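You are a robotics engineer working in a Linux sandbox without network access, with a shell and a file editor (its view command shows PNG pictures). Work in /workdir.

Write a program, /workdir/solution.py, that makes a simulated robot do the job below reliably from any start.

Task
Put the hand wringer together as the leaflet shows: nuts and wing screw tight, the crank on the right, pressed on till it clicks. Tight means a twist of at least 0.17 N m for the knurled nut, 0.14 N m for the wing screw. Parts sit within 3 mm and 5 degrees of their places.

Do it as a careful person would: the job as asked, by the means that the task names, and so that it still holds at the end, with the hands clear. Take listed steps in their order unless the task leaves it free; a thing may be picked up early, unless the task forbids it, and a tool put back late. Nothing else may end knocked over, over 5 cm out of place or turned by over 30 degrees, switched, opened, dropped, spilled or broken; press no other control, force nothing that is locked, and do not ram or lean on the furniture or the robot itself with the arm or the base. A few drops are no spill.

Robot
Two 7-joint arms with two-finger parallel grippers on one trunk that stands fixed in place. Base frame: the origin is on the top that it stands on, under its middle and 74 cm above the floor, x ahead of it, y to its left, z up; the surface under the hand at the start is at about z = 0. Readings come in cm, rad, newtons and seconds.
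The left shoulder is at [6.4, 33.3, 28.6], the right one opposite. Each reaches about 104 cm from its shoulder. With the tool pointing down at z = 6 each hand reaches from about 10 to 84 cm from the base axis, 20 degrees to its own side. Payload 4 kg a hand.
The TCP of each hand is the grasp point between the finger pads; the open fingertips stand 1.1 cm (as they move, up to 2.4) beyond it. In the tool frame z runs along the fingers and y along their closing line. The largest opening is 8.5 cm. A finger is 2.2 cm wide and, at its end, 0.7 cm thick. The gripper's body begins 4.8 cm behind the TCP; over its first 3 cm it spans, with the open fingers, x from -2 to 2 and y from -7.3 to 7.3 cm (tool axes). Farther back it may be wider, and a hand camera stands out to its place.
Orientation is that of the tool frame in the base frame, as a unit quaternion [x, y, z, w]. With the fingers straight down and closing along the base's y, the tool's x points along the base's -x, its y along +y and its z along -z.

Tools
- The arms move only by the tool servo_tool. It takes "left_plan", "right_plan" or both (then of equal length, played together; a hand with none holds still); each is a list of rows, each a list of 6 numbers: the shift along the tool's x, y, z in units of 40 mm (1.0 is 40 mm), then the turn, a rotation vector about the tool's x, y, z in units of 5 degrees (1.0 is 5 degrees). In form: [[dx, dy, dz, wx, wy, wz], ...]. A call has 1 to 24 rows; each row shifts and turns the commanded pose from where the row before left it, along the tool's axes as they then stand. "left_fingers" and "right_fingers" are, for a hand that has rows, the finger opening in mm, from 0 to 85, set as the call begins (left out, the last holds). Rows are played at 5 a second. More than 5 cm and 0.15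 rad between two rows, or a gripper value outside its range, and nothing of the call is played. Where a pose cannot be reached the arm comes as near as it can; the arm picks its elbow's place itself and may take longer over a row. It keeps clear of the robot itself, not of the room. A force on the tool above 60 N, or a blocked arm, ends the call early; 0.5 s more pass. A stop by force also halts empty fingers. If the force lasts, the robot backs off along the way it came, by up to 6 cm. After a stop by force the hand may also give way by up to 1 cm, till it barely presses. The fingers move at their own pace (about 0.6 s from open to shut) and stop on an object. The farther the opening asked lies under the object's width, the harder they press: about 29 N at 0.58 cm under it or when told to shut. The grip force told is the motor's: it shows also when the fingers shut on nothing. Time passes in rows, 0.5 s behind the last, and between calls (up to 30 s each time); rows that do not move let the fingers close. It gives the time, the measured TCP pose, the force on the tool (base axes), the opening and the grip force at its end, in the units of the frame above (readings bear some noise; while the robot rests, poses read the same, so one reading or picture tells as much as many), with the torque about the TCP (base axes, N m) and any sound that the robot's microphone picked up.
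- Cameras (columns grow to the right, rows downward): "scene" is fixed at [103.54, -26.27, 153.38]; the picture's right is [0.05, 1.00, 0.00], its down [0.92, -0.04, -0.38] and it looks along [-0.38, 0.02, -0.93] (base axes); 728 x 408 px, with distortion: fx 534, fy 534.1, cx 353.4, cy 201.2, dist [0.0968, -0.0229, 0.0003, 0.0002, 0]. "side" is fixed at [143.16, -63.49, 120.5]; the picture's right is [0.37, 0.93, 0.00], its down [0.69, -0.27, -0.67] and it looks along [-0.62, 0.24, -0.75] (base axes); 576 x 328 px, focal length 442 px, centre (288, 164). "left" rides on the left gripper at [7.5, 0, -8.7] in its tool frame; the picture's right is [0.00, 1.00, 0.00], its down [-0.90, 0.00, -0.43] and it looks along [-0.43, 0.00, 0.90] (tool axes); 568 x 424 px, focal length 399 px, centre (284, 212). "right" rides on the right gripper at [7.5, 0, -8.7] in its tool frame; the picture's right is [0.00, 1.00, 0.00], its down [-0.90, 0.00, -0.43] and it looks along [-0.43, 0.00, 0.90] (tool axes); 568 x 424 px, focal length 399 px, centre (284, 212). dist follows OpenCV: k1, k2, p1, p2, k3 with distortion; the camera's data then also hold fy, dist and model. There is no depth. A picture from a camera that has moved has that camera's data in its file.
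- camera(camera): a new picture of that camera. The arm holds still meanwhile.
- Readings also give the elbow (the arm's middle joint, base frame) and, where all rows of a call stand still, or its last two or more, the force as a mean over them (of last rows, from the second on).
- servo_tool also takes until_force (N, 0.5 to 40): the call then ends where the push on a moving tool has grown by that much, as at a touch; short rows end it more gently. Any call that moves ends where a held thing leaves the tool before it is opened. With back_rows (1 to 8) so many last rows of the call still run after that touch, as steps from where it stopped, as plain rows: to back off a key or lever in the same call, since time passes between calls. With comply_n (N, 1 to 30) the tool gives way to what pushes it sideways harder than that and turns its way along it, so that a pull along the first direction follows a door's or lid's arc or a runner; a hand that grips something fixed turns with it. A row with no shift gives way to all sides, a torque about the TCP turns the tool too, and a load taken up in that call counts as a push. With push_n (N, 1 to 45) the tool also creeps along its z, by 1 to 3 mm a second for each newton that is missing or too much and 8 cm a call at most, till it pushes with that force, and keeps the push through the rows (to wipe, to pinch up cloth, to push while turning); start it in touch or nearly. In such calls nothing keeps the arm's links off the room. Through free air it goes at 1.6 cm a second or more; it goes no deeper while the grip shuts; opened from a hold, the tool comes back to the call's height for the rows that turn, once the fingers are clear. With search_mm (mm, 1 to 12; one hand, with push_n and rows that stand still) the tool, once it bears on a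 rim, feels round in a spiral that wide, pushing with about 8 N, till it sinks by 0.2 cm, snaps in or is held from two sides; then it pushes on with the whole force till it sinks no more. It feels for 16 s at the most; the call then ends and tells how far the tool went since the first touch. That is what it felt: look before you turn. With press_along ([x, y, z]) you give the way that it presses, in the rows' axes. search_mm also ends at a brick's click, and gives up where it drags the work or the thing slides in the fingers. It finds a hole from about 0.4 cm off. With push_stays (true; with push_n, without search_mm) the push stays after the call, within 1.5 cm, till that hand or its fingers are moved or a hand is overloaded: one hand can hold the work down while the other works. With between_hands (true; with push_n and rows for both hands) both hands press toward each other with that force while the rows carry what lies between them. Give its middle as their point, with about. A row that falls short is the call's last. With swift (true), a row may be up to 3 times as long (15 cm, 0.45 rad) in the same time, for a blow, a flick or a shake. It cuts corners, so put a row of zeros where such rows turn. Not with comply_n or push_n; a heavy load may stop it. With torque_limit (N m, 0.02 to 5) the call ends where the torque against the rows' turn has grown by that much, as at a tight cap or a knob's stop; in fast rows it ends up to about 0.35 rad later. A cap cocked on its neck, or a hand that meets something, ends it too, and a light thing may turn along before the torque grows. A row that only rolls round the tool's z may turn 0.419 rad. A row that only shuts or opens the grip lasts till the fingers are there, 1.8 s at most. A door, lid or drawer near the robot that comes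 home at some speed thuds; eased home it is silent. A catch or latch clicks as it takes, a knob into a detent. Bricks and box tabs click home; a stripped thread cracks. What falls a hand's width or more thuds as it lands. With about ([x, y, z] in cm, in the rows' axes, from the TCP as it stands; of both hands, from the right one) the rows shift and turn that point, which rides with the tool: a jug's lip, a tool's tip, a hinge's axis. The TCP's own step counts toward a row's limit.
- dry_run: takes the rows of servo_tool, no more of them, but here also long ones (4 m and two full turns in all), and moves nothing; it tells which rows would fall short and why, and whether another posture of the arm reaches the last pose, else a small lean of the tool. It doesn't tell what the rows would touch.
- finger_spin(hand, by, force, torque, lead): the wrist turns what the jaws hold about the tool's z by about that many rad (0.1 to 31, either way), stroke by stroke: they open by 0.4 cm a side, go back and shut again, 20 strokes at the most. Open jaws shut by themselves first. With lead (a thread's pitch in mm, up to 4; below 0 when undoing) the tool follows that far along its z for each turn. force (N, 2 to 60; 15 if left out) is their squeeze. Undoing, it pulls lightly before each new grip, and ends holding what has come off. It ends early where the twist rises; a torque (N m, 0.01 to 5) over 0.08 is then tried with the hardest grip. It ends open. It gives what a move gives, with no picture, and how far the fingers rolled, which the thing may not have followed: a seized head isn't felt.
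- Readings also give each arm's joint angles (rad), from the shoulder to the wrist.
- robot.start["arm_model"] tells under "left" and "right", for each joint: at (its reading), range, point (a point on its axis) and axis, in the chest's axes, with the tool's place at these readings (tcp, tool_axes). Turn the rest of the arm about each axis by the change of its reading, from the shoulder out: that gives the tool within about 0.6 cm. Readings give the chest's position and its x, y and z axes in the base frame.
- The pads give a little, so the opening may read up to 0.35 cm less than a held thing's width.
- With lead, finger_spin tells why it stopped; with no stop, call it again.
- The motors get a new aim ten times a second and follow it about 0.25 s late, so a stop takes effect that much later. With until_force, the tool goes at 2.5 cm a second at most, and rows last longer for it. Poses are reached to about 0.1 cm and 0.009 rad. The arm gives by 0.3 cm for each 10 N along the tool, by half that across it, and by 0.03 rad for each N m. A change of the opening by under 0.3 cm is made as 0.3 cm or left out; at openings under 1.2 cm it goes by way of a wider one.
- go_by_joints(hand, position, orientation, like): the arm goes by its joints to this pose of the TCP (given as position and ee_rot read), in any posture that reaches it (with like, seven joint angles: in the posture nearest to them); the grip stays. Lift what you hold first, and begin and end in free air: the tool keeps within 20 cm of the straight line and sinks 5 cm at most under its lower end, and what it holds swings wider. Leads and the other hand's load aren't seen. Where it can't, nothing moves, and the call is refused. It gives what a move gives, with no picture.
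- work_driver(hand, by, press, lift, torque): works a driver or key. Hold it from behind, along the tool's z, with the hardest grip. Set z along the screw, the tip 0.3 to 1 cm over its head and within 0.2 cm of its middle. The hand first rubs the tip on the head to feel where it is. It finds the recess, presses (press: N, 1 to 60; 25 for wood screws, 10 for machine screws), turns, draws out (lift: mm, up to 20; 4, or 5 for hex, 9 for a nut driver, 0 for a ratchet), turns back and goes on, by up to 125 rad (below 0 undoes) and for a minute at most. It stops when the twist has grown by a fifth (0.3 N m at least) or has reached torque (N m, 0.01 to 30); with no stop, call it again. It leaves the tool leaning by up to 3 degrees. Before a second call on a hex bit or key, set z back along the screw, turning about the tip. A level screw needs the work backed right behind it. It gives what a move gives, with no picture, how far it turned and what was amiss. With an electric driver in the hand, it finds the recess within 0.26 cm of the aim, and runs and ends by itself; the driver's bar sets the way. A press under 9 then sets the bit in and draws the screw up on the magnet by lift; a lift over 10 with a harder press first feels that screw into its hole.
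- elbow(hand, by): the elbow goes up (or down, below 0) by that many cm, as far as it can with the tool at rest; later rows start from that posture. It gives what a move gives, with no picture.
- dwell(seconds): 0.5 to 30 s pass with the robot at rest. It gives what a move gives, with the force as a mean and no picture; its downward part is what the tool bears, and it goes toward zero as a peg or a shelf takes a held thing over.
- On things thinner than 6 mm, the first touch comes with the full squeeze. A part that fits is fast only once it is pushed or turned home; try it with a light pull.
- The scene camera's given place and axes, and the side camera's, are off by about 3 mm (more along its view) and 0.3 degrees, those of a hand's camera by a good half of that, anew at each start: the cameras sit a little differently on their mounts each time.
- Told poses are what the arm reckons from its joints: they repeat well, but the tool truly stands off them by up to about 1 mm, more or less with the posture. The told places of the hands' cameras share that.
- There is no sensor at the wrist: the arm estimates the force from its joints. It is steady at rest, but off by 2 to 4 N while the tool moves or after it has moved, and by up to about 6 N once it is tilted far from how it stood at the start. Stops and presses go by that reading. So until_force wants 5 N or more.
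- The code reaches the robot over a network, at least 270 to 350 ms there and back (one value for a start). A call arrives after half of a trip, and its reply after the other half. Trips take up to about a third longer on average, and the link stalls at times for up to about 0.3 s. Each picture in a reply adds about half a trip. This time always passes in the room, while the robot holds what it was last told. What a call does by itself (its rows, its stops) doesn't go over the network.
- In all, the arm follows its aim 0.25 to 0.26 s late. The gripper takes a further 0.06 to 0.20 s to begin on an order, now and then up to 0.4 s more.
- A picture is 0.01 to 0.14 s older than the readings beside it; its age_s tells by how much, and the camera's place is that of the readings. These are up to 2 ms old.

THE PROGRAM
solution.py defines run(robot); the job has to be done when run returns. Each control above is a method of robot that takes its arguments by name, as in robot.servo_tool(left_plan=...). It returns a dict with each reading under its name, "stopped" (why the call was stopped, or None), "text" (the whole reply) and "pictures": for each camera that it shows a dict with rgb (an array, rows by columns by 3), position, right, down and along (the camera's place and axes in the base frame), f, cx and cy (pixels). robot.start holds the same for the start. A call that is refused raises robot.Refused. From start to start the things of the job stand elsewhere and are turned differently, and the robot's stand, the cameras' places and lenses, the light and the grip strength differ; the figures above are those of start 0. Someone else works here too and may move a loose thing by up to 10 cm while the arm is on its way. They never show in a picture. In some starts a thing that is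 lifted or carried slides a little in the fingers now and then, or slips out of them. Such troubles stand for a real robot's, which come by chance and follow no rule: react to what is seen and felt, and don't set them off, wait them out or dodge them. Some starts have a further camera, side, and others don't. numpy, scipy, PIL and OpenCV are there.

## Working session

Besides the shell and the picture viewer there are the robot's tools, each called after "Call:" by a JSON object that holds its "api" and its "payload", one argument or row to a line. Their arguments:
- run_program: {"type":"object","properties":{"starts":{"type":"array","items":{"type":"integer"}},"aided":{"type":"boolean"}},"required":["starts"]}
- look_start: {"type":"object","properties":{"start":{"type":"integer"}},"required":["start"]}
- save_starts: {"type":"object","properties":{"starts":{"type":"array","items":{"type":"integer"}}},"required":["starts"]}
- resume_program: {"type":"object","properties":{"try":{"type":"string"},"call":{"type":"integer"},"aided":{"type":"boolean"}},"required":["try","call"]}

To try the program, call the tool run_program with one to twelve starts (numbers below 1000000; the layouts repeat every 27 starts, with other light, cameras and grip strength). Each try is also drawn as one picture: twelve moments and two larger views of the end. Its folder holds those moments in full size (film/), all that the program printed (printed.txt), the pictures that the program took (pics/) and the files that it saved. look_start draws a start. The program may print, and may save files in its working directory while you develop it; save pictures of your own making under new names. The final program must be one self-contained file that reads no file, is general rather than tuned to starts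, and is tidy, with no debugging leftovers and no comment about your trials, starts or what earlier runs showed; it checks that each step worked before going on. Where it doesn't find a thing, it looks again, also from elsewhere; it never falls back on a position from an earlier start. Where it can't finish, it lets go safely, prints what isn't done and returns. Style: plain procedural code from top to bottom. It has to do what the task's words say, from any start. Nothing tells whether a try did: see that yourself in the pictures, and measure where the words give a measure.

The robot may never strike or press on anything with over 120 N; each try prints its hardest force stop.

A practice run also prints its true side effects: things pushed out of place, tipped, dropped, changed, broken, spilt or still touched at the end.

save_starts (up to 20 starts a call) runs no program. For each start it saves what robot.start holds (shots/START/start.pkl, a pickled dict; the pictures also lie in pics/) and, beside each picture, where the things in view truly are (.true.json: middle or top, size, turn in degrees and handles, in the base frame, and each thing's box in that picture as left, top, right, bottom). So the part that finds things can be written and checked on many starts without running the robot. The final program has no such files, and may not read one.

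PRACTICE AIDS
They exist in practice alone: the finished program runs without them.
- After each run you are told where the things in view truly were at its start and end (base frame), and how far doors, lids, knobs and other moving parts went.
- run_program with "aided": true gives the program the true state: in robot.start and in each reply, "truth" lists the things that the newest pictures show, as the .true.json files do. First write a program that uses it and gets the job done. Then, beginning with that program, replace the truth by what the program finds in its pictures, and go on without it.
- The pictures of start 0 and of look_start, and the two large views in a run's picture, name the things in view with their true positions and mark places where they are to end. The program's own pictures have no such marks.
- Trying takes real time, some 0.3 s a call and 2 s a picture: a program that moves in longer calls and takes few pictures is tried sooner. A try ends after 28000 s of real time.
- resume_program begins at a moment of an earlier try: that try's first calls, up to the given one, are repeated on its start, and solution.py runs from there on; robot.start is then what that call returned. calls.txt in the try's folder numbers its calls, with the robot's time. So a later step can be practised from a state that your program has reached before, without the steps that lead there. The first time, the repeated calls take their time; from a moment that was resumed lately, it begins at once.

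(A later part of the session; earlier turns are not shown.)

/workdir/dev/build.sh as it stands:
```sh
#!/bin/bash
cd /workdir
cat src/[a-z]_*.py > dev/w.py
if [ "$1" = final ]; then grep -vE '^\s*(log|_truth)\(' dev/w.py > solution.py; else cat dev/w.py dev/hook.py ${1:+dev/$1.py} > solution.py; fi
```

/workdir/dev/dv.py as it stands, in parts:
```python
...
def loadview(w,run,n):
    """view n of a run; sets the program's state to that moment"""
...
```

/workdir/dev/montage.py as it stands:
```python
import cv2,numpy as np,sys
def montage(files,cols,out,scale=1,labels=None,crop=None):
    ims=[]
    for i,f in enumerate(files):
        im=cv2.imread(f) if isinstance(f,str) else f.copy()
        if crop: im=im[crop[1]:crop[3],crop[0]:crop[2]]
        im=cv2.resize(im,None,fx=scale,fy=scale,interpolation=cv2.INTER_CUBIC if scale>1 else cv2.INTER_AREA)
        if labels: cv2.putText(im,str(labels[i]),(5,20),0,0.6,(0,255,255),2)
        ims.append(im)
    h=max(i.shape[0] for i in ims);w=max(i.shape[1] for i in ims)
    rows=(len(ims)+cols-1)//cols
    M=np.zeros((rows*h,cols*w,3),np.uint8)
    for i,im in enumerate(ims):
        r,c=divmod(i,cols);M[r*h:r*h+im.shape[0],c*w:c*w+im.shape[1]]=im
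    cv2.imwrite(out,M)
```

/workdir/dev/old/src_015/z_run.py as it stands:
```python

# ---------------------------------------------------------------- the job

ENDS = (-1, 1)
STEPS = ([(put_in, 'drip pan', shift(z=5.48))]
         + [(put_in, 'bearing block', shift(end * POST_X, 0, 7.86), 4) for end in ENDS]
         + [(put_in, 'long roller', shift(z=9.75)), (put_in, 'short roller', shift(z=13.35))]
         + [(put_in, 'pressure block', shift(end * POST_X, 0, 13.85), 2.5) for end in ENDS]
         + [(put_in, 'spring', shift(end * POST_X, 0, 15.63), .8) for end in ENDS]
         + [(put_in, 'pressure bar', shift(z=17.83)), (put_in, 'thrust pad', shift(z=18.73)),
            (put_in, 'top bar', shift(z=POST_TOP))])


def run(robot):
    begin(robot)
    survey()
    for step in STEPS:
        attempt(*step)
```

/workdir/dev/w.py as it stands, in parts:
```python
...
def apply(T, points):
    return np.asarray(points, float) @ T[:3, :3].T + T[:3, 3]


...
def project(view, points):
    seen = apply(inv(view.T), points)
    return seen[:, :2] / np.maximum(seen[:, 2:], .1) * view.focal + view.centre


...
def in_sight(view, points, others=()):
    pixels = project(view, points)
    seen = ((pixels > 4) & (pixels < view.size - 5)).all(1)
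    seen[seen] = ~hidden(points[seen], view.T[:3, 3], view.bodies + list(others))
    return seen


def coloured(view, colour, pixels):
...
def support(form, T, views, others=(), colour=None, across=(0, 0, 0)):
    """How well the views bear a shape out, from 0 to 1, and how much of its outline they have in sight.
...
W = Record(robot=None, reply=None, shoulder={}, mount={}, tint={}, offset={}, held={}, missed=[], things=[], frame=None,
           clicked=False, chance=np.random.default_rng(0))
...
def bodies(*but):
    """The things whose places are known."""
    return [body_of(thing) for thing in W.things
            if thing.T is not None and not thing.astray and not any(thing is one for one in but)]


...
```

```bash
cd /workdir; cat src/f_planning.py src/g_handling.py
```

```text
# ---------------------------------------------------------------- choosing holds

UP = np.array([0., 0, 1])


def loose():
    return [thing for thing in W.things if not thing.fixed and thing.T is not None and thing.grip is None]


def alike(sort, T, turns=None):
    """The poses in which a part looks the same as in T."""
    sides = [T] if sort.twin is None or sort.mark else [T, T @ sort.twin]
    return np.array([side @ turn(z=angle) for side in sides for angle in np.arange(0, 360, 360 / (turns or sort.turns or 24))])


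def standing_obstacles(*but):
    return bodies(*but) + [(TRUNK, np.eye(4))] + arm_bodies('left')[:3] + arm_bodies('right')[:3]


def effort(hand, T, back):
    """What it costs the hand to come to these tool poses from so far back; infinite where it cannot."""
    able = ((T[..., 2, 2] < -.45) & (T[..., 2, :] @ (10, 0, -8.2, 1) > 1) & reaches(hand, T) & reaches(hand, pose(back) @ T)
            & (np.linalg.norm(T[..., :2, 3] - W.shoulder[hand][:2], axis=-1) < 83))
    stretch = np.maximum(posture(hand, pose(back) @ T)[1][..., 0] - 70, 0)
    return np.where(able, twisted(hand, T) + 3 * (1 + T[..., 2, 2]) + (hand == 'left') / 4 + stretch, np.inf)


def passes(T, way, distances, openings, others, margin):
    """Whether the hand has this much room at all those distances back from a pose, with each of the openings."""
    return all(clearance(pose(way * back) @ T, opening, others, enough=margin) >= margin
               for opening in openings for back in distances)


def way_in(T):
    """The steepest way back from a hold that is square to the jaws' closing line."""
    return unit(UP - T[:3, 1] * T[2, 1])


def jaw_room(T, wide, body, others, margin):
    """The opening, a little over the body's width, with which the hand can come down to the pose; or None."""
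    return next((opening for opening in (wide + 1.4, wide + .8)
                 if passes(T, way_in(T), (0, 1.5, 3, 5, 7), (opening, wide), others, margin)
                 and passes(T, way_in(T), (0, 1, 2, 4), [opening], [body], .1)), None)


def plans(thing, start, goal, rooms):
    """The ways to take a thing from start to the goal in one hold, the better ones first.

    rooms keeps, for the holds that have been tried, whether the jaws have room at the start."""
    holds, others, options, clear = thing.sort.holds, standing_obstacles(thing), [], {}
    costs = [hold.cost if (hold.seats or not goal.seat) and rooms.get(k, True) else np.inf for k, hold in enumerate(holds)]
    turning = np.array([[apart(start, T)[1] * min(thing.sort.form.radius, 10) / 1500] for T in goal.poses])
    for hand in HANDS:
        cost = costs + effort(hand, start @ thing.sort.poses, 6 * UP)
        some = np.flatnonzero(cost < np.inf)
        cost = cost[some] + effort(hand, goal.poses[:, None] @ thing.sort.poses[some], goal.hover * goal.way) + turning
        options += [(cost[i, j], hand, i, some[j]) for i, j in np.argwhere(cost < np.inf)]
    for _, hand, i, k in sorted(options):
        wide, end = holds[k].width, goal.poses[i] @ holds[k].T
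        key = tuple(end.round(2).flat)
        if key not in clear and rooms.get(k, True):
            clear[key] = passes(end, goal.way, np.linspace(goal.drop, goal.hover, 4), (wide + .8, wide), others, .12)
        if k not in rooms and clear[key]:
            rooms[k] = jaw_room(start @ holds[k].T, wide, (thing.sort.form, start), others, .3)
        if rooms.get(k) and clear[key]:
            yield Record(thing=thing, hand=hand, hold=holds[k], target=goal.poses[i], goal=goal)


def on_table(form, T):
    return apply(inv(W.frame.T) @ T, form.corners)[:, 1].min() > -24


def places(thing, rests):
    """Goals on the table for a thing that rests so: near it, with room round them, and if may be in reach of both hands."""
    sort, others, chosen = thing.sort, standing_obstacles(thing), []

    def cost(spot):
        stretch = sum(max(abs(np.linalg.norm((spot[:3, 3] - W.shoulder[hand])[:2]) - 49.5) - 18.5, 0) for hand in HANDS)
        brink = max(-12 - apply(inv(W.frame.T), spot[:3, 3])[1], 0)
        return apart(spot, thing.T)[0] / 15 - gap((PAD, spot), others, 7) + (stretch + brink) / 5

    for spot in sorted((W.frame.T @ shift(x, y) for x in range(-40, 44, 3) for y in range(-18, 19, 3)), key=cost):
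        cramped = spot[0, 3] < 10 or min(np.linalg.norm((spot[:3, 3] - W.shoulder[hand])[:2]) for hand in HANDS) < 26
        if len(chosen) < 6 and not cramped and all(apart(spot, one)[0] > 8 for one in chosen):
            poses = [spot @ turn(z=yaw) @ shift(*-apply(rest, sort.form.middle)[:2]) @ rest for rest in rests
                     for yaw in range(0, 360 // (sort.turns or 8) if abs(rest[2, 2]) > .99 else 360, 45)]
            poses = [T for T in poses if on_table(sort.form, T) and gap((sort.form, T), others, 1.5) >= 1.5]
            chosen += [spot] * bool(poses)
            yield from (Record(poses=alike(sort, T), way=UP, hover=3., drop=0., seat=False) for T in poses)


def relays(thing, goal):
    """The first of several holds that bring a thing to the goal: it is set upright, or before that on its side."""
    goals, rooms = [goal], {}
    for rests in (thing.sort.rests[:1], thing.sort.rests[1:]):
        useful = (place for place in places(thing, rests) if any(any(plans(thing, place.poses[0], one, {})) for one in goals))
        layer = []
        for place in itertools.islice(useful, 10):
            layer.append(place)
            yield from plans(thing, thing.T, place, rooms)
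        goals = layer or goals


def rescues(thing, *but):
    """Any holds that lift a thing out of where it lies, whatever they are good for after that."""
    form, others, holds = thing.sort.form, standing_obstacles(thing, *but), []
    built = [body_of(one) for one in W.things if one.fixed]
    if min(gap((form, shift(z=up) @ thing.T), built) for up in (1.5, 3, 5, 8)) < -.3:
        return
    for (wide, place, way), side in itertools.product(thing.sort.pinches, (1, -1)):
        closing = side * thing.T[:3, :3] @ way
        if abs(closing[2]) < .8:
            across = unit(np.cross(UP, closing))
            T = inv(thing.T) @ pose(apply(thing.T, place), np.c_[across, closing, np.cross(across, closing)])
            holds += [Record(width=wide, T=T @ turn(y=lean) @ shift(slide, 0, bite - tips_of(wide)),
                             cost=np.linalg.norm(place - form.middle) / 3 + abs(lean) / 30 + abs(slide) - 3 * bite)
                      for lean in range(-60, 61, 15) for slide in (0, .7, -.7) for bite in (.7, .4, .15)]
    poses = thing.T @ np.reshape([hold.T for hold in holds], (-1, 4, 4))
    options = sorted((cost + holds[k].cost, hand, k) for hand in HANDS
                     for k, cost in enumerate(effort(hand, poses, 6 * UP)) if cost < np.inf)
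    for margin, (_, hand, k) in itertools.product((.3, .1), options):
        if reaches(hand, shift(z=6) @ poses[k]) and jaw_room(poses[k], holds[k].width, body_of(thing), others, margin):
            yield Record(thing=thing, hand=hand, hold=holds[k])


# ---------------------------------------------------------------- picking up and putting down

def rest(hand, rows=3, **options):
    return play(hand, [tool(hand)] * rows, **options)


def ease(hand, T, way=UP):
    """Comes to a pose closely, from just short of it: the arm does not follow the very shortest moves."""
    return play(hand, straight(tool(hand), pose(.5 * way) @ T, 2) + [pose(.25 * way) @ T, T])


def feel(hand, T, force=7, step=.45):
    """Moves to the pose, or till the hand meets something. Returns how far short it stopped."""
    short = np.inf
    for _ in range(4):
        play(hand, straight(tool(hand), T, step), until_force=force)
        before, short = short, apart(tool(hand), T)[0]
        if short < .25 or short > before - .15:
            break
    return short


def push(hand, way, force, rows=10, **options):
    """Presses against the way with this force."""
    call('servo_tool', **{hand + '_plan': [[0] * 6] * rows}, push_n=force,
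         press_along=(-way @ tool(hand)[:3, :3]).tolist(), **options)
    follow_load(hand)


def withdraw(hand, by=5):
    """Draws the hand back, upward or along its fingers, whichever leaves it more room."""
    others, ends = obstacles(hand), (shift(z=by) @ tool(hand), tool(hand) @ shift(z=-by))
    rooms = [sum(clearance(T, width(hand), others, enough=.3) for T in straight(tool(hand), end, by / 5.5)) for end in ends]
    move(hand, ends[np.argmax(rooms)], 1.2)


def in_hand(hand, views, tool_pose, trust=.16):
    """Refits the held thing, which counts as having slid only if that fits better by trust. Returns its support."""
    follow_load(hand)
    thing = W.held[hand]
    form, others, pivot = thing.sort.form, bodies(thing), tool_pose @ shift(z=tips_of(thing.width) - .6)
    slack = (.07, 0, .01 if thing.sort.long else .06, 0, .15, 0) if len(views) > 1 else (.05, 0, .015, 0, .03, 0)
    fits = [fit(form, pivot @ shift(x) @ inv(pivot) @ tool_pose @ thing.grip, views, slack, others, .25, pivot)
            for x in ((0, -.3, .3) if thing.sort.long and len(views) > 1 else (0,))]
    best = max(fits, key=lambda T: support(form, T, views, others, across=pivot[:3, 0])[0])
    score = steady = support(form, best, views, others)[0]
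    for x, z, angle in [(0, 0, 0)] + list(itertools.product((-.5, .5), (0, .6), (-30 / form.radius, 30 / form.radius))):
        T = pivot @ shift(x, 0, z) @ turn(y=angle) @ inv(pivot) @ tool_pose @ thing.grip
        for reach in (.6, .25):
            T = fit(form, T, views, (.3, 0, .3, 0, 5, 0), others, reach, pivot)
        slid, step = support(form, T, views, others)[0], steps_of(inv(pivot) @ T @ inv(tool_pose @ thing.grip) @ pivot)
        doubt = min(.2, max(-step[2], 0) / 2 + abs(step[4]) / 50) + (abs(step[2]) > 1) + (len(views) < 2) / 6
        if slid > max(score, steady + trust + doubt):
            best, score = T, slid
        if score > .68:
            break
    log('  in hand', len(views), steady, score, steps_of(inv(pivot) @ best @ inv(thing.grip) @ inv(tool_pose) @ pivot).round(2)[[0, 2, 4]])
    thing.grip = inv(tool_pose) @ best
    thing.T = tool(hand) @ thing.grip
    return score


def pick(plan):
    """Takes a thing up in the planned hold. False if the hand cannot get there."""
    thing, hand, hold = plan.thing, plan.hand, plan.hold
    park(other_hand(hand))
    goal = thing.T @ hold.T
    way, this_hold = way_in(goal), (hand, shift(z=6) @ goal)
    if not travel(hand, pose(6 * way) @ goal, OPEN if thing.sort.form.radius > 5 else min(OPEN, hold.width + 3.5), [goal]):
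        W.missed.append(this_hold)
        park(hand)
        return False
    if not check_round(thing, picture(hand)):
        raise Mishap(f'something has been moved near the {thing.name}')
    goal = thing.T @ hold.T
    rooms = (jaw_room(goal, hold.width, body_of(thing), obstacles(hand, thing), margin) for margin in (.2, .05))
    opening = next(filter(None, rooms), None)
    W.missed.append(this_hold)
    if not opening:
        return False
    over = apply(thing.T, thing.sort.form.corners)[:, 2].max() + 1 - apply(goal, (0, 0, 2.4))[2]
    move(hand, pose(np.clip(over, 2.5, 5.5) * way) @ goal, 2, opening=opening)
    if feel(hand, goal) > .3:
        raise Mishap(f'the fingers met something over the {thing.name}')
    rest(hand, opening=max(hold.width - .7, 0))
    if abs(width(hand) - hold.width + .1) > .4:
        rest(hand, opening=opening)
        thing.astray = True
        raise Mishap(f'the fingers did not close on the {thing.name}')
    rise = next((up for up in np.arange(4, 13, .5) if gap((thing.sort.form, shift(z=up - 1.5) @ thing.T), bodies(thing)) > .25
                 or not passes(goal, UP, [up + .5], [hold.width], bodies(thing), .1)), 13)
    thing.grip = twist(steps_of(inv(tool(hand)) @ goal) * (1, 0, 1, 0, 1, 0)) @ inv(hold.T)
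    thing.width, thing.origins, W.held[hand] = hold.width, [] if thing.askew else [thing.T], thing
    if feel(hand, shift(z=rise) @ goal, 20) > 1:
        let_go(hand)
        thing.astray = True
        raise Mishap(f'the {thing.name} does not come up')
    W.missed.pop()
    return True


def let_go(hand, wider=.8):
    thing, W.held[hand] = W.held[hand], None
    thing.grip = None
    rest(hand, opening=thing.width + wider)


def put_down(hand, targets=()):
    """Sets the held thing down: at one of the targets, where it came from, wherever there is room, or else right here."""
    thing = W.held[hand]
    park(other_hand(hand))
    as_held = turn(z=-bearing_of(thing.T[:, 0])) @ pose(rotation=thing.T[:3, :3])
    leaning = [[resting(thing.sort.form, *steps_of(as_held)[3:] * share)] for share in (.65, 1)[not thing.sort.long:]]
    anywhere = (T for rests in [thing.sort.rests] + leaning for place in places(thing, rests) for T in place.poses)
    for target in itertools.chain(targets, thing.origins, anywhere):
        goal, hover = target @ inv(thing.grip), max(3, backing(thing.sort, target, UP, bodies(thing), .4, 5) + 1)
        if (effort(hand, goal, hover * UP) < np.inf and gap((thing.sort.form, target), [body_of(one) for one in loose()]) > .1
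                and passes(goal, UP, (.2, 2), (thing.width + 1.2, thing.width), obstacles(hand), .1)
                and travel(hand, shift(z=hover) @ goal, beyond=[goal])):
            break
    else:
        target, hover = shift(z=-apply(thing.T, thing.sort.form.corners)[:, 2].min()) @ thing.T, None
    in_hand(hand, [picture(hand)], tool(hand))
    goal = target @ inv(thing.grip)
    if hover:
        move(hand, shift(z=hover - 1.5) @ goal, 1.5)
    short = feel(hand, shift(z=-.3) @ goal, 5, .2)
    log('  put down', _loc(target), short)
    let_go(hand, 1.2)
    thing.T, thing.astray, thing.askew = shift(z=max(short - .4, 0) * (short > .8)) @ target, short > .8 or not hover, False
    withdraw(hand, 6)
    if thing.astray:
        raise Mishap(f'the {thing.name} has come down on something')


def point_at(thing, point, way, onward):
    """Brings the shut fingertips before a point of a thing that faces that way, with room to go onward from it.

    Returns the hand and the pose in which it touches the point; or None."""
    tips, options = np.concatenate(mirrored([finger(0, .68, tips_of(0))], 'y')), []
    for side, lean, angle in itertools.product(range(0, 360, 15), (15, 30, 45, 60), (0, 180)):
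        T = turn(z=side) @ turn(y=lean) @ turn(z=angle) @ DOWN
        if T[:3, 2] @ way < -.6:
            depths = apply(T, tips) @ way
            T = pose(point - apply(T, tips)[depths < depths.min() + .05].mean(0)) @ T
            options += [(effort(hand, T, 2 * way) + 4 * abs(T[:3, 1] @ way), hand, T) for hand in HANDS]
    others = standing_obstacles(thing)
    for cost, hand, T in sorted(options, key=lambda option: option[0]):
        if cost < np.inf and passes(T, way, (0, 2), [0], others, .1) and passes(T, onward, (.5, 1), [0], others, .1):
            park(other_hand(hand))
            if travel(hand, pose(2 * way) @ T, 0, [T]):
                T = inv(on_frame(hand).offset) @ T
                ease(hand, pose(1.5 * way) @ T, way)
                return hand, T
    return None


def drag(thing):
    """Draws a thing toward more room, with the shut fingertips on top of it. False if no hand gets to it."""
    form, others = thing.sort.form, bodies(thing)
    ways = [turn(z=angle)[:3, 0] * 3.5 for angle in range(0, 360, 15)]
    rooms = [[gap((form, pose(share * way + .3 * UP) @ thing.T), others, 4) for share in (.3, .6, 1)] for way in ways]
    scores = [sum(room) + 5 * min(*room, 0) + W.chance.uniform() for room in rooms]
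    inner = sorted(apply(thing.T, form.inner), key=lambda point: np.linalg.norm((point - middle_of(thing))[:2]))
    for point, k in itertools.product(inner[:60:12], np.argsort(scores)[:-4:-1]):
        ray = np.linspace(point + 12 * UP, point, 240)
        top = ray[1:][~hidden(ray[1:], ray[0], [body_of(thing)])][-1]
        touch = on_table(form, pose(ways[k]) @ thing.T) and point_at(thing, top, UP, ways[k])
        if touch:
            hand, T = touch
            feel(hand, shift(z=-.8) @ T, 5, .3)
            move(hand, pose(ways[k]) @ tool(hand), .4, push_n=6, press_along=(-tool(hand)[2, :3]).tolist())
            thing.T = pose(ways[k]) @ thing.T
            withdraw(hand)
            return True
    return False


def dislodge(thing):
    """Makes room round a thing that the hand cannot take as it lies: lifts it out, or else a neighbour, or drags it."""
    neighbours = (one for one in loose() if one is not thing and gap(body_of(thing), [body_of(one)], 5) < 5
                  and any(rescues(thing, one)))
    holds = itertools.chain(rescues(thing), itertools.chain.from_iterable(map(rescues, neighbours)))
    plan = next(filter(pick, itertools.islice(holds, 6)), None)
    if plan:
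        log('rescue', plan.thing.name, plan.hand, plan.hold.width, plan.hold.cost)
        thing = plan.thing
        thing.origins = []
        put_down(plan.hand)
    elif not drag(thing):
        return False
    if not inspect(thing, thing.T):
        find_again(thing, [])
    return True


def fetch(name, goal):
    """Takes up a part of that name so that it can go to the goal, after setting it down elsewhere if need be."""
    setbacks = 0
    while setbacks < 25:
        things = sorted((thing for thing in loose() if thing.name == name), key=lambda thing: apart(thing.T, goal.poses[0])[0])
        plan = next(itertools.chain(*[plans(thing, thing.T, goal, {}) for thing in things if not thing.askew],
                                    *[relays(thing, goal) for thing in things]), None)
        setbacks += 1 if plan else 5
        log('none' if not plan else 'plan' if plan.goal is goal else 'relay', name, *([plan.hand, plan.hold.cost, _loc(plan.thing.T @ plan.hold.T)] if plan else []))
        if not plan and not any(map(dislodge, things)):
            break
        if plan and pick(plan):
            if plan.goal is goal:
                return plan
            put_down(plan.hand, [plan.target])
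    W.missed = []
    for thing in things:
        thing.astray = True
    raise Mishap(f'the {name} cannot be taken up')
```

```bash
cd /workdir; cat src/h_fitting.py src/z_run.py
```

```text
# ---------------------------------------------------------------- putting parts in

def on_frame(camera):
    """A picture whose camera's place is corrected by how it shows the frame; if it shows little, as it usually is."""
    view, usual, others = picture(camera), W.offset[camera], bodies(W.frame)
    seen = inv(usual) @ W.frame.T
    in_view = support(FRAME, seen, [view], others)[1]
    for reach in (.5, .2) if in_view > .1 else ():
        seen = fit(FRAME, seen, [view], (.12, .12, .12, .15, .15, .15), others, reach, view.T)
    view.offset = W.frame.T @ inv(seen)
    W.offset[camera] = usual @ twist(steps_of(inv(usual) @ view.offset) * in_view / 2)
    log('  on frame', camera, np.round(support(FRAME, seen, [view], bodies(W.frame)), 2), steps_of(inv(W.frame.T @ shift(z=15)) @ seen @ shift(z=15)).round(2))
    view.T = view.offset @ view.T
    view.bodies = [(form, view.offset @ T) for form, T in view.bodies]
    return view


def backing(sort, T, way, others, room, most=16):
    """How far back along the way a part has to go from this pose before it has that much room for good."""
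    return next((back for back in np.arange(most, 0, -.2) if gap((sort.form, pose(way * back) @ T), others, room) < room), 0)


def carry(hand, goal, end):
    """Brings the held part to the goal: low over the table to the frame's side, up, and slowly across."""
    thing, others = W.held[hand], obstacles(hand)
    load, start = (thing.sort.form, thing.grip), tool(hand)[:3, 3] - goal[:3, 3]
    sink = max(0, apply(goal @ thing.grip, thing.sort.form.corners)[:, 2].min() - 5.5)
    room = clearance(goal, width(hand), others, load) - .1
    sides = [(W.frame.T @ turn(z=angle))[:3, 0] * distance for angle in range(0, 360, 45) for distance in range(7, 26, 3)]
    for side in sorted(sides, key=lambda side: np.linalg.norm(side) + .3 * np.linalg.norm((start - side)[:2])):
        high, low = pose(side) @ goal, pose(side - sink * UP) @ goal
        if (reaches(hand, low) and reaches(hand, high)
                and all(clearance(T, width(hand), others, load, 1.5) >= 1.5 for T in straight(high, low)[::-1])
                and all(clearance(T, width(hand), others, load) >= min(.8, room + .15 * apart(T, goal)[0])
                        for T in straight(high, goal, 1))
                and travel(hand, low, beyond=[high, goal, end])):
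            move(hand, high, 2.8)
            if thing.sort.long:
                target = goal @ thing.grip
                in_hand(hand, [picture(hand)], tool(hand))
                goal = target @ inv(thing.grip)
            if feel(hand, goal, 9) < .5:
                return True
            move(hand, high, 1.5)
            return False
    return travel(hand, goal, beyond=[end])


def watch(hand, seat, back):
    """Brings the other hand's camera to where it sees the held part and its seat. Returns the cameras that do."""
    thing, form = W.held[hand], W.held[hand].sort.form
    points = form.inner[np.abs(form.inner[:, 0]) >= .6 * form.high[0]] if thing.sort.long else form.inner[:24]
    points = np.r_[apply(seat, points), apply(pose(back) @ seat, points)]
    swept = [hand_at(thing.width + 1, pose(by) @ seat @ inv(thing.grip)) for by in (0 * UP, 6 * UP)]
    if look(other_hand(hand), points, 26 + 1.1 * form.radius, [thing], (45, 58), [apply(tool(hand), CAMERA[:3, 3])], swept):
        return [hand, other_hand(hand)]
    return [hand]


def take_aim(hand, seat, cameras, trust):
    """Looks at the held part and the frame together. Returns the tool's pose that brings the part to its seat."""
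    thing, views = W.held[hand], [on_frame(camera) for camera in cameras]
    if in_hand(hand, views, views[0].offset @ tool(hand), trust) < .35:
        raise Mishap(f'the {thing.name} lies askew in the fingers')
    return inv(views[0].offset) @ seat @ inv(thing.grip)


def guide_in(name, seat, drop=0., axis=2, turns=None):
    """Fetches a part, brings it into its seat along that axis of its own, and lets go of it at most drop cm short.

    Returns the part and the cameras that have it in view."""
    sort, way = KINDS[name], seat[:3, axis]
    built = [body_of(thing) for thing in W.things if thing.fixed]
    entry = backing(sort, seat, way, built, .3) + .6
    hover = max(entry, backing(sort, seat, way, built, .9) + .3, (PIN_TOP + 1 - seat[2, 3]) * way[2])
    plan = fetch(name, Record(poses=alike(sort, seat, turns), way=way, hover=hover, drop=drop, seat=True))
    thing, hand, seat = plan.thing, plan.hand, plan.target
    goal, others = seat @ inv(thing.grip), bodies(thing)
    if not carry(hand, pose(hover * way) @ goal, pose(drop * way) @ goal):
        W.missed.append((hand, pose(hover * way) @ goal))
        raise Mishap(f'there is no way to carry the {name} in this hold')
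    cameras = watch(hand, seat, entry * way)
    log('  entry', entry, 'hover', hover, cameras)
    for trust in (.16, .1, .05):
        for back in (hover, entry, entry, entry):
            goal = take_aim(hand, seat, cameras, trust)
            error = steps_of(inv(tool(hand) @ thing.grip) @ pose(back * way) @ goal @ thing.grip)
            off = np.linalg.norm(np.delete(error[:3], axis)) + np.radians(np.linalg.norm(error[3:])) * min(sort.form.radius, 6)
            log('  error', error.round(2), off)
            if off > .12:
                ease(hand, pose(back * way) @ goal, way)
            elif back == entry:
                break
            if back > entry and feel(hand, pose(entry * way) @ goal) > .3:
                break
        stop = next((back for back in np.arange(0, drop + .5, .15)
                     if passes(seat @ inv(thing.grip), way, [back], (thing.width + .8, thing.width), others, .1)), drop)
        goal = pose(stop * way) @ goal
        if feel(hand, pose(-.15 * way) @ goal, 7, .3) > .38:
            push(hand, way, 8, 3, search_mm=4)
        short = (tool(hand) - goal)[:3, 3] @ way
        log('  stop', stop, 'short', short, (tool(hand) - goal)[:3, 3] @ W.frame.T[:3, :3])
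        if short < .25:
            if stop and short < -.25:
                move(hand, pose(-short * way) @ tool(hand))
            let_go(hand)
            thing.T = seat
            withdraw(hand)
            return thing, cameras
        move(hand, pose((hover - stop - short) * way) @ tool(hand), 1)
    raise Mishap(f'the {name} does not go in')


def sits(thing, seat, cameras, way=UP):
    """Whether a part shows in its seat, to these cameras as they stand or from better places."""
    form, others, eyes = thing.sort.form, bodies(thing), []
    seat = min(alike(thing.sort, seat), key=lambda T: apart(T, thing.T)[1])
    views = [on_frame(camera) for camera in cameras]
    for _ in range(3):
        T = fit(form, seat, views, (.08, .08, .06, .5, .5, .7), others, .25)
        score, in_view = support(form, T, views, others, across=way)
        short = max(support(form, pose(back * way) @ T, views, others, across=way)[0] for back in (.5, .8, 1.2))
        log('  sits', thing.name, score, in_view, 'short', short, _loc(T))
        _truth([thing.name])
        if in_view > .4 and score > max(.42, short + .1 * (score < .7)):
            thing.T = T
            return True
        park('left')
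        if not look('right', apply(seat, form.inner), 17 + 1.5 * form.radius, [thing], (0, 20, 40, 55), eyes):
            break
        views.append(on_frame('right'))
        eyes.append(views[-1].T[:3, 3])
    return False


def lying_at(name, seat, depth=.25):
    """The loose part of that name that is in the seat already, or up to depth short of it; if there is one."""
    for thing in loose():
        steps = [steps_of(inv(T) @ thing.T) for T in alike(thing.sort, seat, 24 if depth > .25 else None)]
        if thing.name == name and any(np.hypot(*step[:2]) < .35 and -.25 < step[2] < depth and np.linalg.norm(step[3:]) < 9
                                      for step in steps):
            return thing
    return None


def confirm(thing, seat, cameras=(), way=UP):
    if not sits(thing, seat, cameras, way):
        thing.astray = True
        raise Mishap(f'the {thing.name} does not sit in its place')


def put_in(name, seat, drop=0., on='frame'):
    """Lowers a part into its seat, which is given in the axes of the part that it goes on."""
    seat = named(on).T @ seat
    thing = lying_at(name, seat)
    if not thing:
        thing, cameras = guide_in(name, seat, drop)
        confirm(thing, seat, cameras)
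    thing.fixed = True


# ---------------------------------------------------------------- threads

def come_over(thing, T, wide, opening, rolls):
    """Lowers an open hand round a part that is in its place, fingertips to the origin of T. Returns the hand."""
    goals = [T @ turn(z=roll) @ DOWN @ shift(z=-tips_of(wide)) for roll in rolls]
    for cost, hand, k in sorted((effort(hand, goal, 6 * UP), hand, k) for hand in HANDS for k, goal in enumerate(goals)):
        goal = goals[k]
        if cost < np.inf and passes(goal, UP, (0, 3, 6), (opening, wide), standing_obstacles(thing), .1):
            park(other_hand(hand))
            if travel(hand, shift(z=6) @ goal, opening, [goal]):
                goal = inv(on_frame(hand).offset) @ goal
                ease(hand, shift(z=4.5) @ goal)
                if feel(hand, goal) < .3:
                    return hand
                thing.astray = True
                raise Mishap(f'the fingers met something over the {thing.name}')
    raise Stuck(f'the {thing.name} cannot be reached from above')


def spin(hand, angle, torque):
    """Turns what is between the fingers clockwise. True if the twist rose to the torque."""
    reply = call('finger_spin', hand=hand, by=float(np.radians(angle)), torque=torque, lead=1.2)
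    if 'on nothing' in reply['text']:
        rest(hand, opening=6)
        raise Mishap('the fingers have lost what they were turning')
    return 'rose to the torque' in reply['text']


def screw_nut(end):
    seat = W.frame.T @ shift(end * POST_X, end * STUD_Y, POST_TOP + 1.18)
    thing = lying_at('knurled nut', seat, 1.)
    if not thing:
        thing, cameras = guide_in('knurled nut', shift(z=.67) @ seat)
        confirm(thing, shift(z=.67) @ seat, cameras)
    hand = come_over(thing, shift(z=.5) @ seat, 2.46, 3.7, range(0, 360, 30))
    tight = any(spin(hand, 1700, .26) for _ in range(5))
    withdraw(hand)
    confirm(thing, seat, [hand])
    if not tight:
        raise Mishap('a nut does not get tight')
    thing.fixed = True


def screw_wings():
    """The last turn comes in short strokes, so that the jaws stay square to the wings."""
    seat = W.frame.T @ shift(z=POST_TOP + 2.03)
    thing = lying_at('wing screw', seat, 1.2)
    if not thing:
        thing, cameras = guide_in('wing screw', shift(z=.7) @ seat, 1.5, turns=24)
        confirm(thing, thing.T, cameras)
    hand = come_over(thing, thing.T @ shift(z=.4), 4.4, 5.6, ACROSS)
    thing.astray = True
    tight = any(spin(hand, 1700, .07) and any(spin(hand, 25, .22) for _ in range(4)) for _ in range(8))
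    thing.T, thing.astray = seat @ turn(z=bearing_of((inv(seat) @ tool(hand))[:3, 1])), False
    withdraw(hand)
    confirm(thing, thing.T, [hand])
    if not tight:
        raise Mishap('the wing screw does not get tight')
    thing.fixed = True


# ---------------------------------------------------------------- the boards and the crank

def press(thing, point, way, forces):
    """Presses on a point of a thing against the way, harder and harder, till it clicks."""
    touch = point_at(thing, point, way, -way / 2)
    if not touch:
        raise Stuck(f'the {thing.name} cannot be reached for pressing')
    hand, T = touch
    feel(hand, pose(-1.5 * way) @ T, 5, .3)
    for force in forces:
        push(hand, way, force)
        if W.clicked:
            break
    move(hand, pose(2 * way) @ T, 1)


def lay_board(side):
    """The hand would meet the bars, so the board comes leaning outward, and levels as it slides down its pins."""
    seat = W.frame.T @ shift(0, side * PIN_Y, 10.14)
    thing = lying_at('feed board', seat)
    if not thing:
        thing, cameras = guide_in('feed board', shift(z=PIN_TOP - 10.14) @ seat @ turn(x=-side * 21) @ shift(z=-.4))
        if not sits(thing, seat, cameras):
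            press(thing, apply(thing.T, (0, 0, 1.1)), UP, [8])
            confirm(thing, seat)
    thing.fixed = True


def hang_crank(crank, pulls=()):
    """Takes the crank by its handle, which brings it plumb; the pulls draw back the rollers that pressing shoves aside."""
    hand = come_over(crank, W.frame.T @ shift(20.7, 0, ROLLER_Z - 7.4) @ turn(y=12), 1.9, 7., (0, 180))
    rest(hand, 6, opening=1.9)
    rest(hand, opening=1.3)
    start, way, crank.astray = tool(hand), W.frame.T[:3, 0], width(hand) < 1.7
    for by in pulls:
        if (tool(hand) - start)[:3, 3] @ way < .16:
            move(hand, pose(by * way) @ start)
    rest(hand, opening=4)
    withdraw(hand)
    if crank.astray:
        raise Mishap('the crank does not hang on its shaft')


def press_crank():
    """The crank comes swung a little to the front, where the hand has room for it."""
    seat, crank = W.frame.T @ shift(15., 0, ROLLER_Z) @ turn(x=-90), named('crank')
    way, step = seat[:3, 0], steps_of(inv(seat) @ crank.T)
    if np.hypot(*step[1:3]) > .35 or not -.6 < step[0] < 1.5:
        W.clicked = False
        guide_in('crank', pose(.4 * way) @ seat @ turn(x=-16), axis=0)
    crank.T = pose(.3 * way) @ seat
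    if not W.clicked:
        hang_crank(crank)
        press(crank, apply(crank.T, (2.61, 0, 0)), way, (15, 25, 35, 45))
    if not W.clicked:
        crank.astray = True
        raise Mishap('the crank does not click')
    crank.T = seat
    hang_crank(crank, (.2, .24, .28, .32))
    _truth(['long roller', 'short roller'])
    crank.fixed = True


# ---------------------------------------------------------------- the job

def regroup():
    """After a mishap: sets down what the hands still hold, draws them clear and finds what has gone astray."""
    for hand in HANDS:
        thing = W.held[hand]
        if thing:
            put_down(hand)
            thing.astray = True
        elif clearance(tool(hand), width(hand), bodies(), enough=2.5) < 2.5:
            withdraw(hand)
    for thing in W.things:
        if thing.astray:
            find_again(thing, [])


def attempt(step, *arguments):
    W.missed, trouble = [], None
    for _ in range(12):
        try:
            if trouble:
                regroup()
            return step(*arguments)
        except (Mishap, W.robot.Refused) as mishap:
            log('MISHAP', mishap)
            trouble = mishap
    raise Stuck(trouble)


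ENDS = (-1, 1)
STEPS = ([(put_in, 'drip pan', shift(z=5.48))]
         + [(put_in, 'bearing block', shift(end * POST_X, 0, 7.86), 4) for end in ENDS]
         + [(put_in, 'long roller', shift(z=ROLLER_Z)), (put_in, 'short roller', shift(z=13.35))]
         + [(put_in, 'pressure block', shift(end * POST_X, 0, 13.78), 2.5) for end in ENDS]
         + [(put_in, 'spring', shift(end * POST_X, 0, 15.56), .6) for end in ENDS]
         + [(put_in, 'pressure bar', shift(z=17.76)), (put_in, 'thrust pad', shift(z=.9), 0., 'pressure bar'),
            (put_in, 'top bar', shift(z=POST_TOP))]
         + [(screw_nut, end) for end in ENDS] + [(screw_wings,)] + [(lay_board, side) for side in ENDS] + [(press_crank,)])


def clear_away(hand):
    """Leaves the hand empty and away from the work."""
    if W.held[hand]:
        with suppress(Mishap):
            put_down(hand)
    if clearance(tool(hand), width(hand), bodies(), enough=2.5) < 2.5:
        withdraw(hand)
    park(hand)


def run(robot):
    begin(robot)
    try:
        survey()
        for step in STEPS:
            attempt(*step)
        print('The wringer is put together.')
    except (Stuck, robot.Refused) as trouble:
        print(f'Stopped: {trouble}. Not in place:', ', '.join(thing.name for thing in W.things if not thing.fixed) or 'all parts')
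    for hand in sorted(HANDS, key=lambda hand: not W.held[hand]) if W.frame else ():
        try:
            clear_away(hand)
        except (Stuck, Mishap, robot.Refused) as trouble:
            print(f'The {hand} hand stays where it is: {trouble}.')
```

```bash
cd /workdir/dev; cat dv.py | head -80; ls; ls ../runs 2>/dev/null | tail -3; ls ..
```

```text
import sys; sys.path.insert(0,'/workdir/dev')
import numpy as np, cv2, pickle, glob, time, os
from montage import montage
np.set_printoptions(precision=2,suppress=True,linewidth=190)
def overlay(w,view,items,scale=2,others=(),labels=None):
    im=cv2.resize(np.clip(view.image[:,:,::-1],0,255).astype(np.uint8),None,fx=scale,fy=scale,interpolation=cv2.INTER_CUBIC)
    for k,(sh,T) in enumerate(items):
        idx=w.outline(view,sh,T,[o for o in list(items)+list(others) if o[1] is not T])
        uv=w.project(view,w.apply(T,sh.points[idx]))
        for u in uv:
            cv2.circle(im,tuple(((u+.5)*scale*8-4).astype(int)),7,(255,0,255),-1,cv2.LINE_AA,3)
        if labels and len(uv): cv2.putText(im,labels[k],tuple((uv.mean(0)*scale).astype(int)),0,.45,(255,0,0),1)
    return im
def fmt(T):
    from scipy.spatial.transform import Rotation as R
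    return f"{T[:3,3]} {R.from_matrix(T[:3,:3]).as_euler('xyz',degrees=True)}"
import json
def loadshot(path):
    d=json.load(open(path.replace('.png','.json')))
    d={k:(np.array(v,float) if isinstance(v,list) else v) for k,v in d.items()}
    d['rgb']=cv2.imread(path)[:,:,::-1].copy()
    return d
def loadview(w,run,n):
    """view n of a run; sets the program's state to that moment"""
    run=glob.glob(f'/workdir/runs/{run:03d}_*')[0] if isinstance(run,int) else run
    p=pickle.load(open(f'{run}/v{n:03d}.pkl','rb'));s=p['state'];W=w.W
    for k in ('shoulder','mount','model','lens'): setattr(W,k,s[k])
    for k,x in s['extra'].items(): setattr(W,k,x)
    W.things=[w.Record(sort=w.KINDS[t['name']],**{'askew':False,'origins':[],'astray':False,**t}) for t in s['things']]
    W.held={h:None if i is None else W.things[i] for h,i in s['held'].items()}
    W.frame=next((t for t in W.things if t.name=='frame'),None)
    W.reply=p['reply'];shot=dict(p['shot'])
    cands=[f for f in sorted(glob.glob(f"{run}/pics/*_{p['camera']}.json")) if np.allclose(json.load(open(f))['position'],shot['position'],atol=1e-6)]
    order=[m for m in views_of(run) if m<=n and (lambda q:q['camera']==p['camera'] and np.allclose(q['shot']['position'],shot['position'],atol=1e-6))(pickle.load(open(f'{run}/v{m:03d}.pkl','rb')))] if len(cands)>1 else [n]
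    cands=[c for c in cands if '/000_' not in c] or cands
    shot['rgb']=cv2.imread(cands[min(len(order),len(cands))-1].replace('.json','.png'))[:,:,::-1].copy()
    old=W.robot;W.robot=w.Record(camera=lambda camera:dict(pictures={camera:shot}))
    v=w.picture(p['camera']);W.robot=old;v.n=n
    return v
def views_of(run):
    run=glob.glob(f'/workdir/runs/{run:03d}_*')[0] if isinstance(run,int) else run
    return sorted(int(os.path.basename(f)[1:-4]) for f in glob.glob(f'{run}/v[0-9]*.pkl'))
def loadstate(w,path):
    """state from an s- or v- pickle (reply from the latest view before it)"""
    p=pickle.load(open(path,'rb'));s=p.get('state',p);W=w.W;run=os.path.dirname(path)
    for k in ('shoulder','mount','model','lens'): setattr(W,k,s[k])
    for k,x in s['extra'].items(): setattr(W,k,x)
    W.things=[w.Record(sort=w.KINDS[t['name']],**{'askew':False,'origins':[],'astray':False,**t}) for t in s['things']]
    W.held={h:None if i is None else W.things[i] for h,i in s['held'].items()}
    W.frame=next((t for t in W.things if t.name=='frame'),None)
    W.reply=p['reply'] if 'reply' in p else pickle.load(open(f"{run}/v{max(m for m in views_of(run) if m<=s['n']):03d}.pkl",'rb'))['reply']
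    w.log=print; w._loc=lambda T:fmt(w.inv(W.frame.T)@T); w._truth=lambda *a:None
__pycache__
build.sh
cfg.json
dimfit.py
dv.py
fake.py
fake_more.py
fitfing.py
fitgeo.py
fk.sh
geo.pkl
geo.py
hook.py
kin.py
layouts.pkl
lg.sh
lib.py
lint.py
ls.sh
map.pkl
mklay.py
models.py
montage.py
old
show.py
sub.py
t1.py
t10.py
t11.py
t2.py
t3.py
t4.py
t5.py
t6.py
t7.py
t8.py
t9.py
t_aim.py
t_aim2.py
t_edit.py
t_end.py
t_long.py
t_tmp.py
truth.py
vis.py
w.py
x_a.py
x_b.py
x_c.py
x_d.py
x_e.py
x_f.py
x_survey.py
036_start65
036_start66
036_start67
dev
pics
runs
shots
solution.py
src
start0
v
```

```bash
cd /workdir; cat dev/t_tmp.py; cat dev/lg.sh; cat dev/ls.sh; cat dev/show.py
```

```text
from dv import *; import w; from w import *
run='/workdir/runs/036_start64'
for n in (69,90,112,131):
    loadstate(w,run+f'/v{n:03d}.pkl'); th=named('drip pan'); t=time.time()
    print(w._loc(th.T))
    for p in itertools.islice(rescues(th),4): print('  ',p.hand,p.hold.width,round(p.hold.cost,2),w._loc(th.T@p.hold.T),round(time.time()-t,1))
    print('  t',time.time()-t)
#!/bin/bash
# lg.sh RUNPREFIX FROM_STEP [TO_STEP] : compact log;  V=1 shows servo calls
f=/workdir/runs/$1/log.txt
awk -v a="$2" -v b="${3:-99}" '/===== /{s=($2=="end")?$3:$2} s>=a && s<=b && s!=""' $f | { if [ -z "$V" ]; then grep -vE '^(p[0-9]+)*#[0-9]+ [0-9.]+ servo_tool.* g[0-9.]+ $'; else cat; fi; } | sed -E "s/servo_tool //; s/'//g; s/_plan//; s/; the commanded pose now.*//; s/the force on the tool changed by as much as was asked/FORCE/; s/ +/ /g; s/\[ /[/g" | cut -c1-${C:-200}
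#!/bin/bash
# ls.sh RUN FROM TO : short summary
/workdir/dev/lg.sh $1 $2 ${3:-99} | grep -v "on frame\|check\|^ entry\|until_force.*stopped in row [0-9]* (.....\? hand): FORCE" | sed -E 's/^(p[0-9]+)+//; s/ yaw.*//; s/pressure |knurled | block//; s/stops so far[^|]*//; s/hardest press[^|]*//' | awk '/TRUE/{t=$0; next} /in hand/{h=$0; if($4!=$5)print; next} / error/{e=e" "$NF; next} /stop /{print $0, "err" e, t; e=""; t=""; next} {print}' | sed -E 's/ +/ /g' | cut -c1-${K:-150}
from dv import *
import w
from w import *
# show.py RUN scale n n n : views with the state's bodies
run=[r for r in glob.glob('/workdir/runs/*') if os.path.basename(r).startswith(sys.argv[1])][0];sc=float(sys.argv[2]);out=[]
raw='raw' in sys.argv
for n in [int(a) for a in sys.argv[3:] if a.isdigit()]:
    v=loadview(w,run,n)
    im=overlay(w,v,[] if raw else bodies(),sc);cv2.putText(im,str(n),(5,20),0,.7,(0,255,255),2);out.append(im)
montage(out,min(len(out),3 if sc<1.3 else 2),'/workdir/v/a.png')
```

```bash
cd /workdir/dev; ./build.sh x_a >/dev/null 2>&1; cat > t_tmp.py <<'E'
from dv import *; import w; from w import *
run='/workdir/runs/036_start61'
for n in (749,849):
    v=loadview(w,run,n)
    for th in W.things:
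        if th.name=='knurled nut' and not th.fixed:
            pts=apply(th.T,th.sort.form.inner); ok=in_sight(v,pts,bodies(th))
            if ok.sum()<5: continue
            px=np.round(project(v,pts[ok])).astype(int)
            print(n,np.percentile(v.image[px[:,1],px[:,0]],(10,50,90),axis=0), np.percentile(v.hsv[px[:,1],px[:,0]],(10,50,90),axis=0), coloured(v,'brass',px).mean(), support(th.sort.form,th.T,[v],bodies(th)))
    print('table',np.median(v.image.reshape(-1,3),0))
E
python3 t_tmp.py; grep -n "check knurled" ../runs/036_start*/log.txt | awk '{print $1,$5,$6}' | sed 's/..\/runs\///' | tr '\n' ';' | cut -c1-2500
```

```text
749 [[ 99.26  65.2   31.34]
 [253.87 248.81 195.01]
 [254.84 254.51 240.02]] [[ 37.46   0.06   0.54]
 [ 75.35   0.16   1.43]
 [192.99   0.61   1.48]] 0.2125 (np.float64(0.8620689655172413), 0.8854961832061069)
table [161.26 147.87 134.93]
849 [[123.62  89.43  44.64]
 [253.74 253.61 233.08]
 [254.81 254.71 243.69]] [[ 41.08   0.06   0.68]
 [158.27   0.06   1.48]
 [196.17   0.51   1.52]] 0.1625 (np.float64(0.9051724137931034), 0.8854961832061069)
table [158.88 147.16 134.7 ]
036_start56/log.txt:49: 0.0 0.0;036_start56/log.txt:191:p166 0.98 0.63;036_start56/log.txt:228:p205 0.28 0.89;036_start56/log.txt:262: 0.92 0.97;036_start56/log.txt:282: 0.88 0.84;036_start56/log.txt:501: 0.82 0.58;036_start56/log.txt:571: 0.82 0.39;036_start56/log.txt:618: 0.97 0.88;036_start56/log.txt:791: 0.92 0.95;036_start56/log.txt:792: 0.0 0.0;036_start56/log.txt:817: 0.0 0.0;036_start56/log.txt:818: 0.86 0.95;036_start56/log.txt:864:p689 0.91 0.89;036_start56/log.txt:926: 0.95 0.89;036_start57/log.txt:46: 0.86 0.56;036_start57/log.txt:594:p434 0.94 0.92;036_start57/log.txt:656: 0.94 0.89;036_start58/log.txt:49: 0.85 0.41;036_start58/log.txt:126: 0.0 0.0;036_start58/log.txt:182: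 0.94 0.93;036_start58/log.txt:646:p475 0.86 1.0;036_start58/log.txt:711: 0.93 0.89;036_start59/log.txt:119: 0.94 0.88;036_start59/log.txt:181: 0.86 0.88;036_start59/log.txt:327: 0.93 0.95;036_start59/log.txt:422: 0.92 0.58;036_start59/log.txt:671:p500 0.96 0.95;036_start59/log.txt:727:p543 0.91 0.89;036_start60/log.txt:92: 0.89 0.95;036_start60/log.txt:135: 0.89 0.65;036_start60/log.txt:408: 0.88 0.52;036_start60/log.txt:481: 0.93 0.95;036_start60/log.txt:773:p625 0.89 1.0;036_start60/log.txt:836: 0.89 0.89;036_start61/log.txt:49: 0.89 0.94;036_start61/log.txt:329: 1.0 0.13;036_start61/log.txt:375: 0.91 0.89;036_start61/log.txt:559: 0.66 0.54;036_start61/log.txt:588: 0.65 0.6;036_start61/log.txt:618: 0.76 0.6;036_start61/log.txt:647: 0.69 0.6;036_start61/log.txt:668: 0.26 0.33;036_start61/log.txt:792:p633 0.97 0.92;036_start61/log.txt:817: 0.95 0.89;036_start61/log.txt:871:p702 0.87 1.0;036_start61/log.txt:898: 0.91 0.89;036_start61/log.txt:921: 0.24 0.89;036_start61/log.txt:946: 0.36 0.89;036_start61/log.txt:967: 0.3 0.89;036_start61/log.txt:989: 0.52 0.89;036_start61/log.txt:1013: 0.2 0.89;036_start61/log.txt:1033: 0.23 0.89;036_start61/log.txt:1053: 0.88 0.89;036_start62/log.txt:48: 0.0 0.0;036_start62/log.txt:90: 0.93 0.94;036_start62/log.txt:141: 0.96 0.88;036_start62/log.txt:327: 0.0 0.0;036_start62/log.txt:395: 0.79 0.31;036_start62/log.txt:453: 0.88 0.97;036_start62/log.txt:473: 0.91 0.43;036_start62/log.txt:572: 0.78 0.31;036_start62/log.txt:732:p561 0.95 0.92;036_start62/log.txt:792: 0.86 0.89;036_start63/log.txt:48: 0.68 0.15;036_start63/log.txt:89: 0.91 0.71;036_start63/log.txt:149: 0.85 0.89;036_start63/log.txt:183:p169 0.0 0.0;036_start63/log.txt:275: 0.85 0.45;036_start63/log.txt:304: 0.89 0.56;036_start63/log.txt:909:p736 0.88 1.0;036_start63/log.txt:979: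 0.9
```

```bash
cd /workdir; grep -n "rescue\|^.*none \|MISHAP\|put down\|relay\|inspect" runs/036_start61/log.txt | sed -E 's/ +/ /g' | cut -c1-210 | head -50
```

```text
298:relay pressure block right 4.0 [19.71 1.9 2.55] [-179.93 15.03 -10.72]
318: put down [38. -6. -0.] [0. 0. 0.] 0.32
364:relay spring left 0.0 [35.37 10.56 3.41] [179.95 -0.05 146.72]
387: put down [38. -6. -0.] [ 0. 0. -135.] 0.25
434:relay spring right 1.0 [43.21 -0.19 3.36] [ 179.94 12.04 -135.61]
459: put down [41. -3. -0.] [ 0. 0. -60.] 0.27
509:MISHAP the pressure bar has slipped out of the fingers
519:p395 inspect pressure bar 3 askew 0.92 0.85 [ 1.82 -16.83 0.41] [18.13 -0.14 -2.87] level 0.77 [ 1.92 -16.96 -0.04] [ 0.08 0.01 -2.83]
521:none pressure bar
531:rescue pressure bar left 3.35 0.35
538: put down [41. -3. -0.] [ 0. 0. -45.] 0.19
548:p427 inspect pressure bar 3 askew 0.93 0.86 [40.93 -3. -0.1 ] [ -2.84 -0.15 -44.9 ] level 0.87 [40.98 -2.96 -0.03] [ 0.03 0.05 -44.99]
550:none pressure bar
565:rescue pressure bar right 3.35 0.99
572: put down [41. -3. -0.] [ 0. 0. -45.] 0.31
580:p458 inspect pressure bar 3 askew 0.93 0.86 [41.04 -3.11 -0.09] [ -1.59 -0.26 -44.94] level 0.89 [41.07 -3.1 -0.03] [ 0.04 0.05 -44.98]
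582:none pressure bar
594:rescue pressure bar right 3.35 0.99
601: put down [41. -3. -0.] [ 0. 0. -45.] 0.29
608:p485 inspect pressure bar 3 askew 0.94 0.86 [41.08 -3.09 -0.17] [ 2.84 0.04 -44.92] level 0.86 [41.07 -3.09 -0.02] [ 0.04 0.04 -44.87]
610:none pressure bar
624:rescue pressure bar right 3.35 0.99
631: put down [41. -3. -0.] [ 0. 0. -45.] 0.3
639:p515 inspect pressure bar 3 askew 0.94 0.86 [41.01 -3.15 0.08] [ -7.05 -0.04 -45.1 ] level 0.91 [41.07 -3.08 -0.02] [ 0.03 0.05 -45.09]
641:none pressure bar
653:MISHAP the pressure bar has slipped out of the fingers
661:p538 inspect pressure bar 3 askew 0.91 0.86 [40.97 -3.24 -0.1 ] [ -2.82 -0.11 -48.99] level 0.85 [41.01 -3.21 -0.03] [ 0.03 0.06 -49.07]
801:MISHAP the knurled nut has slipped out of the fingers
809:p656 inspect knurled nut 3 askew 0.91 1.0 [ 8.17 -25.27 1.53] [-179.97 0.64 -22.86] level 0.87 [ 8.16 -25.28 1.54] [-179.95 -0.05 49.32]
866:relay knurled nut right 4.0 [ 7.2 -24.45 2.39] [-179.94 -44.95 -40.72]
884: put down [41.57 -9.57 1.22] [-90. -0. 45.] 0.33
887:relay knurled nut left 4.0 [39.83 -7.83 2.49] [180. 45. 135.]
913: put down [23. -3. -0.] [0. 0. 0.] 0.35
936:p770 inspect knurled nut 3 askew 0.88 0.89 [22.94 -2.92 0. ] [-0.05 0.39 10.68] level 0.82 [22.95 -2.91 -0.01] [ -0.05 0.05 -129.97]
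939:MISHAP something has been moved near the knurled nut
957:p793 inspect knurled nut 3 askew 0.75 0.9 [22.97 -2.95 -0.01] [-0.42 0.35 47.6 ] level 0.71 [22.97 -2.94 -0.02] [ -0.05 0.04 -132.87]
960:MISHAP something has been moved near the knurled nut
980:p818 inspect knurled nut 3 askew 0.8 0.89 [22.96 -2.94 -0.03] [ 0.11 0.45 78.45] level 0.72 [22.97 -2.93 -0.03] [ -0.05 0.03 -141.1 ]
983:MISHAP something has been moved near the knurled nut
994:MISHAP the knurled nut has slipped out of the fingers
1006:p845 inspect knurled nut 3 askew 0.79 0.89 [23.35 -2.74 -0.01] [-0.07 1.24 76.35] level 0.73 [23.36 -2.71 -0.02] [ -0.05 0.04 -133.77]
1024:p866 inspect knurled nut 3 askew 0.77 0.89 [23.36 -2.75 -0.03] [-1.23 1.04 35.33] level 0.75 [23.37 -2.71 -0.03] [ -0.05 0.04 -135.3 ]
1027:MISHAP something has been moved near the knurled nut
1044:p888 inspect knurled nut 3 askew 0.79 0.9 [23.35 -2.73 0. ] [ 0.08 0.68 66.65] level 0.71 [23.35 -2.72 -0.01] [ -0.05 0.04 -132.62]
1047:MISHAP something has been moved near the knurled nut
1148:MISHAP the fingers have lost what they were turning
1155:p985 inspect wing screw 3 askew 0.89 0.75 [ 0.01 0.04 22.46] [-0.8 1.13 34.7 ] level 0.0 False
```

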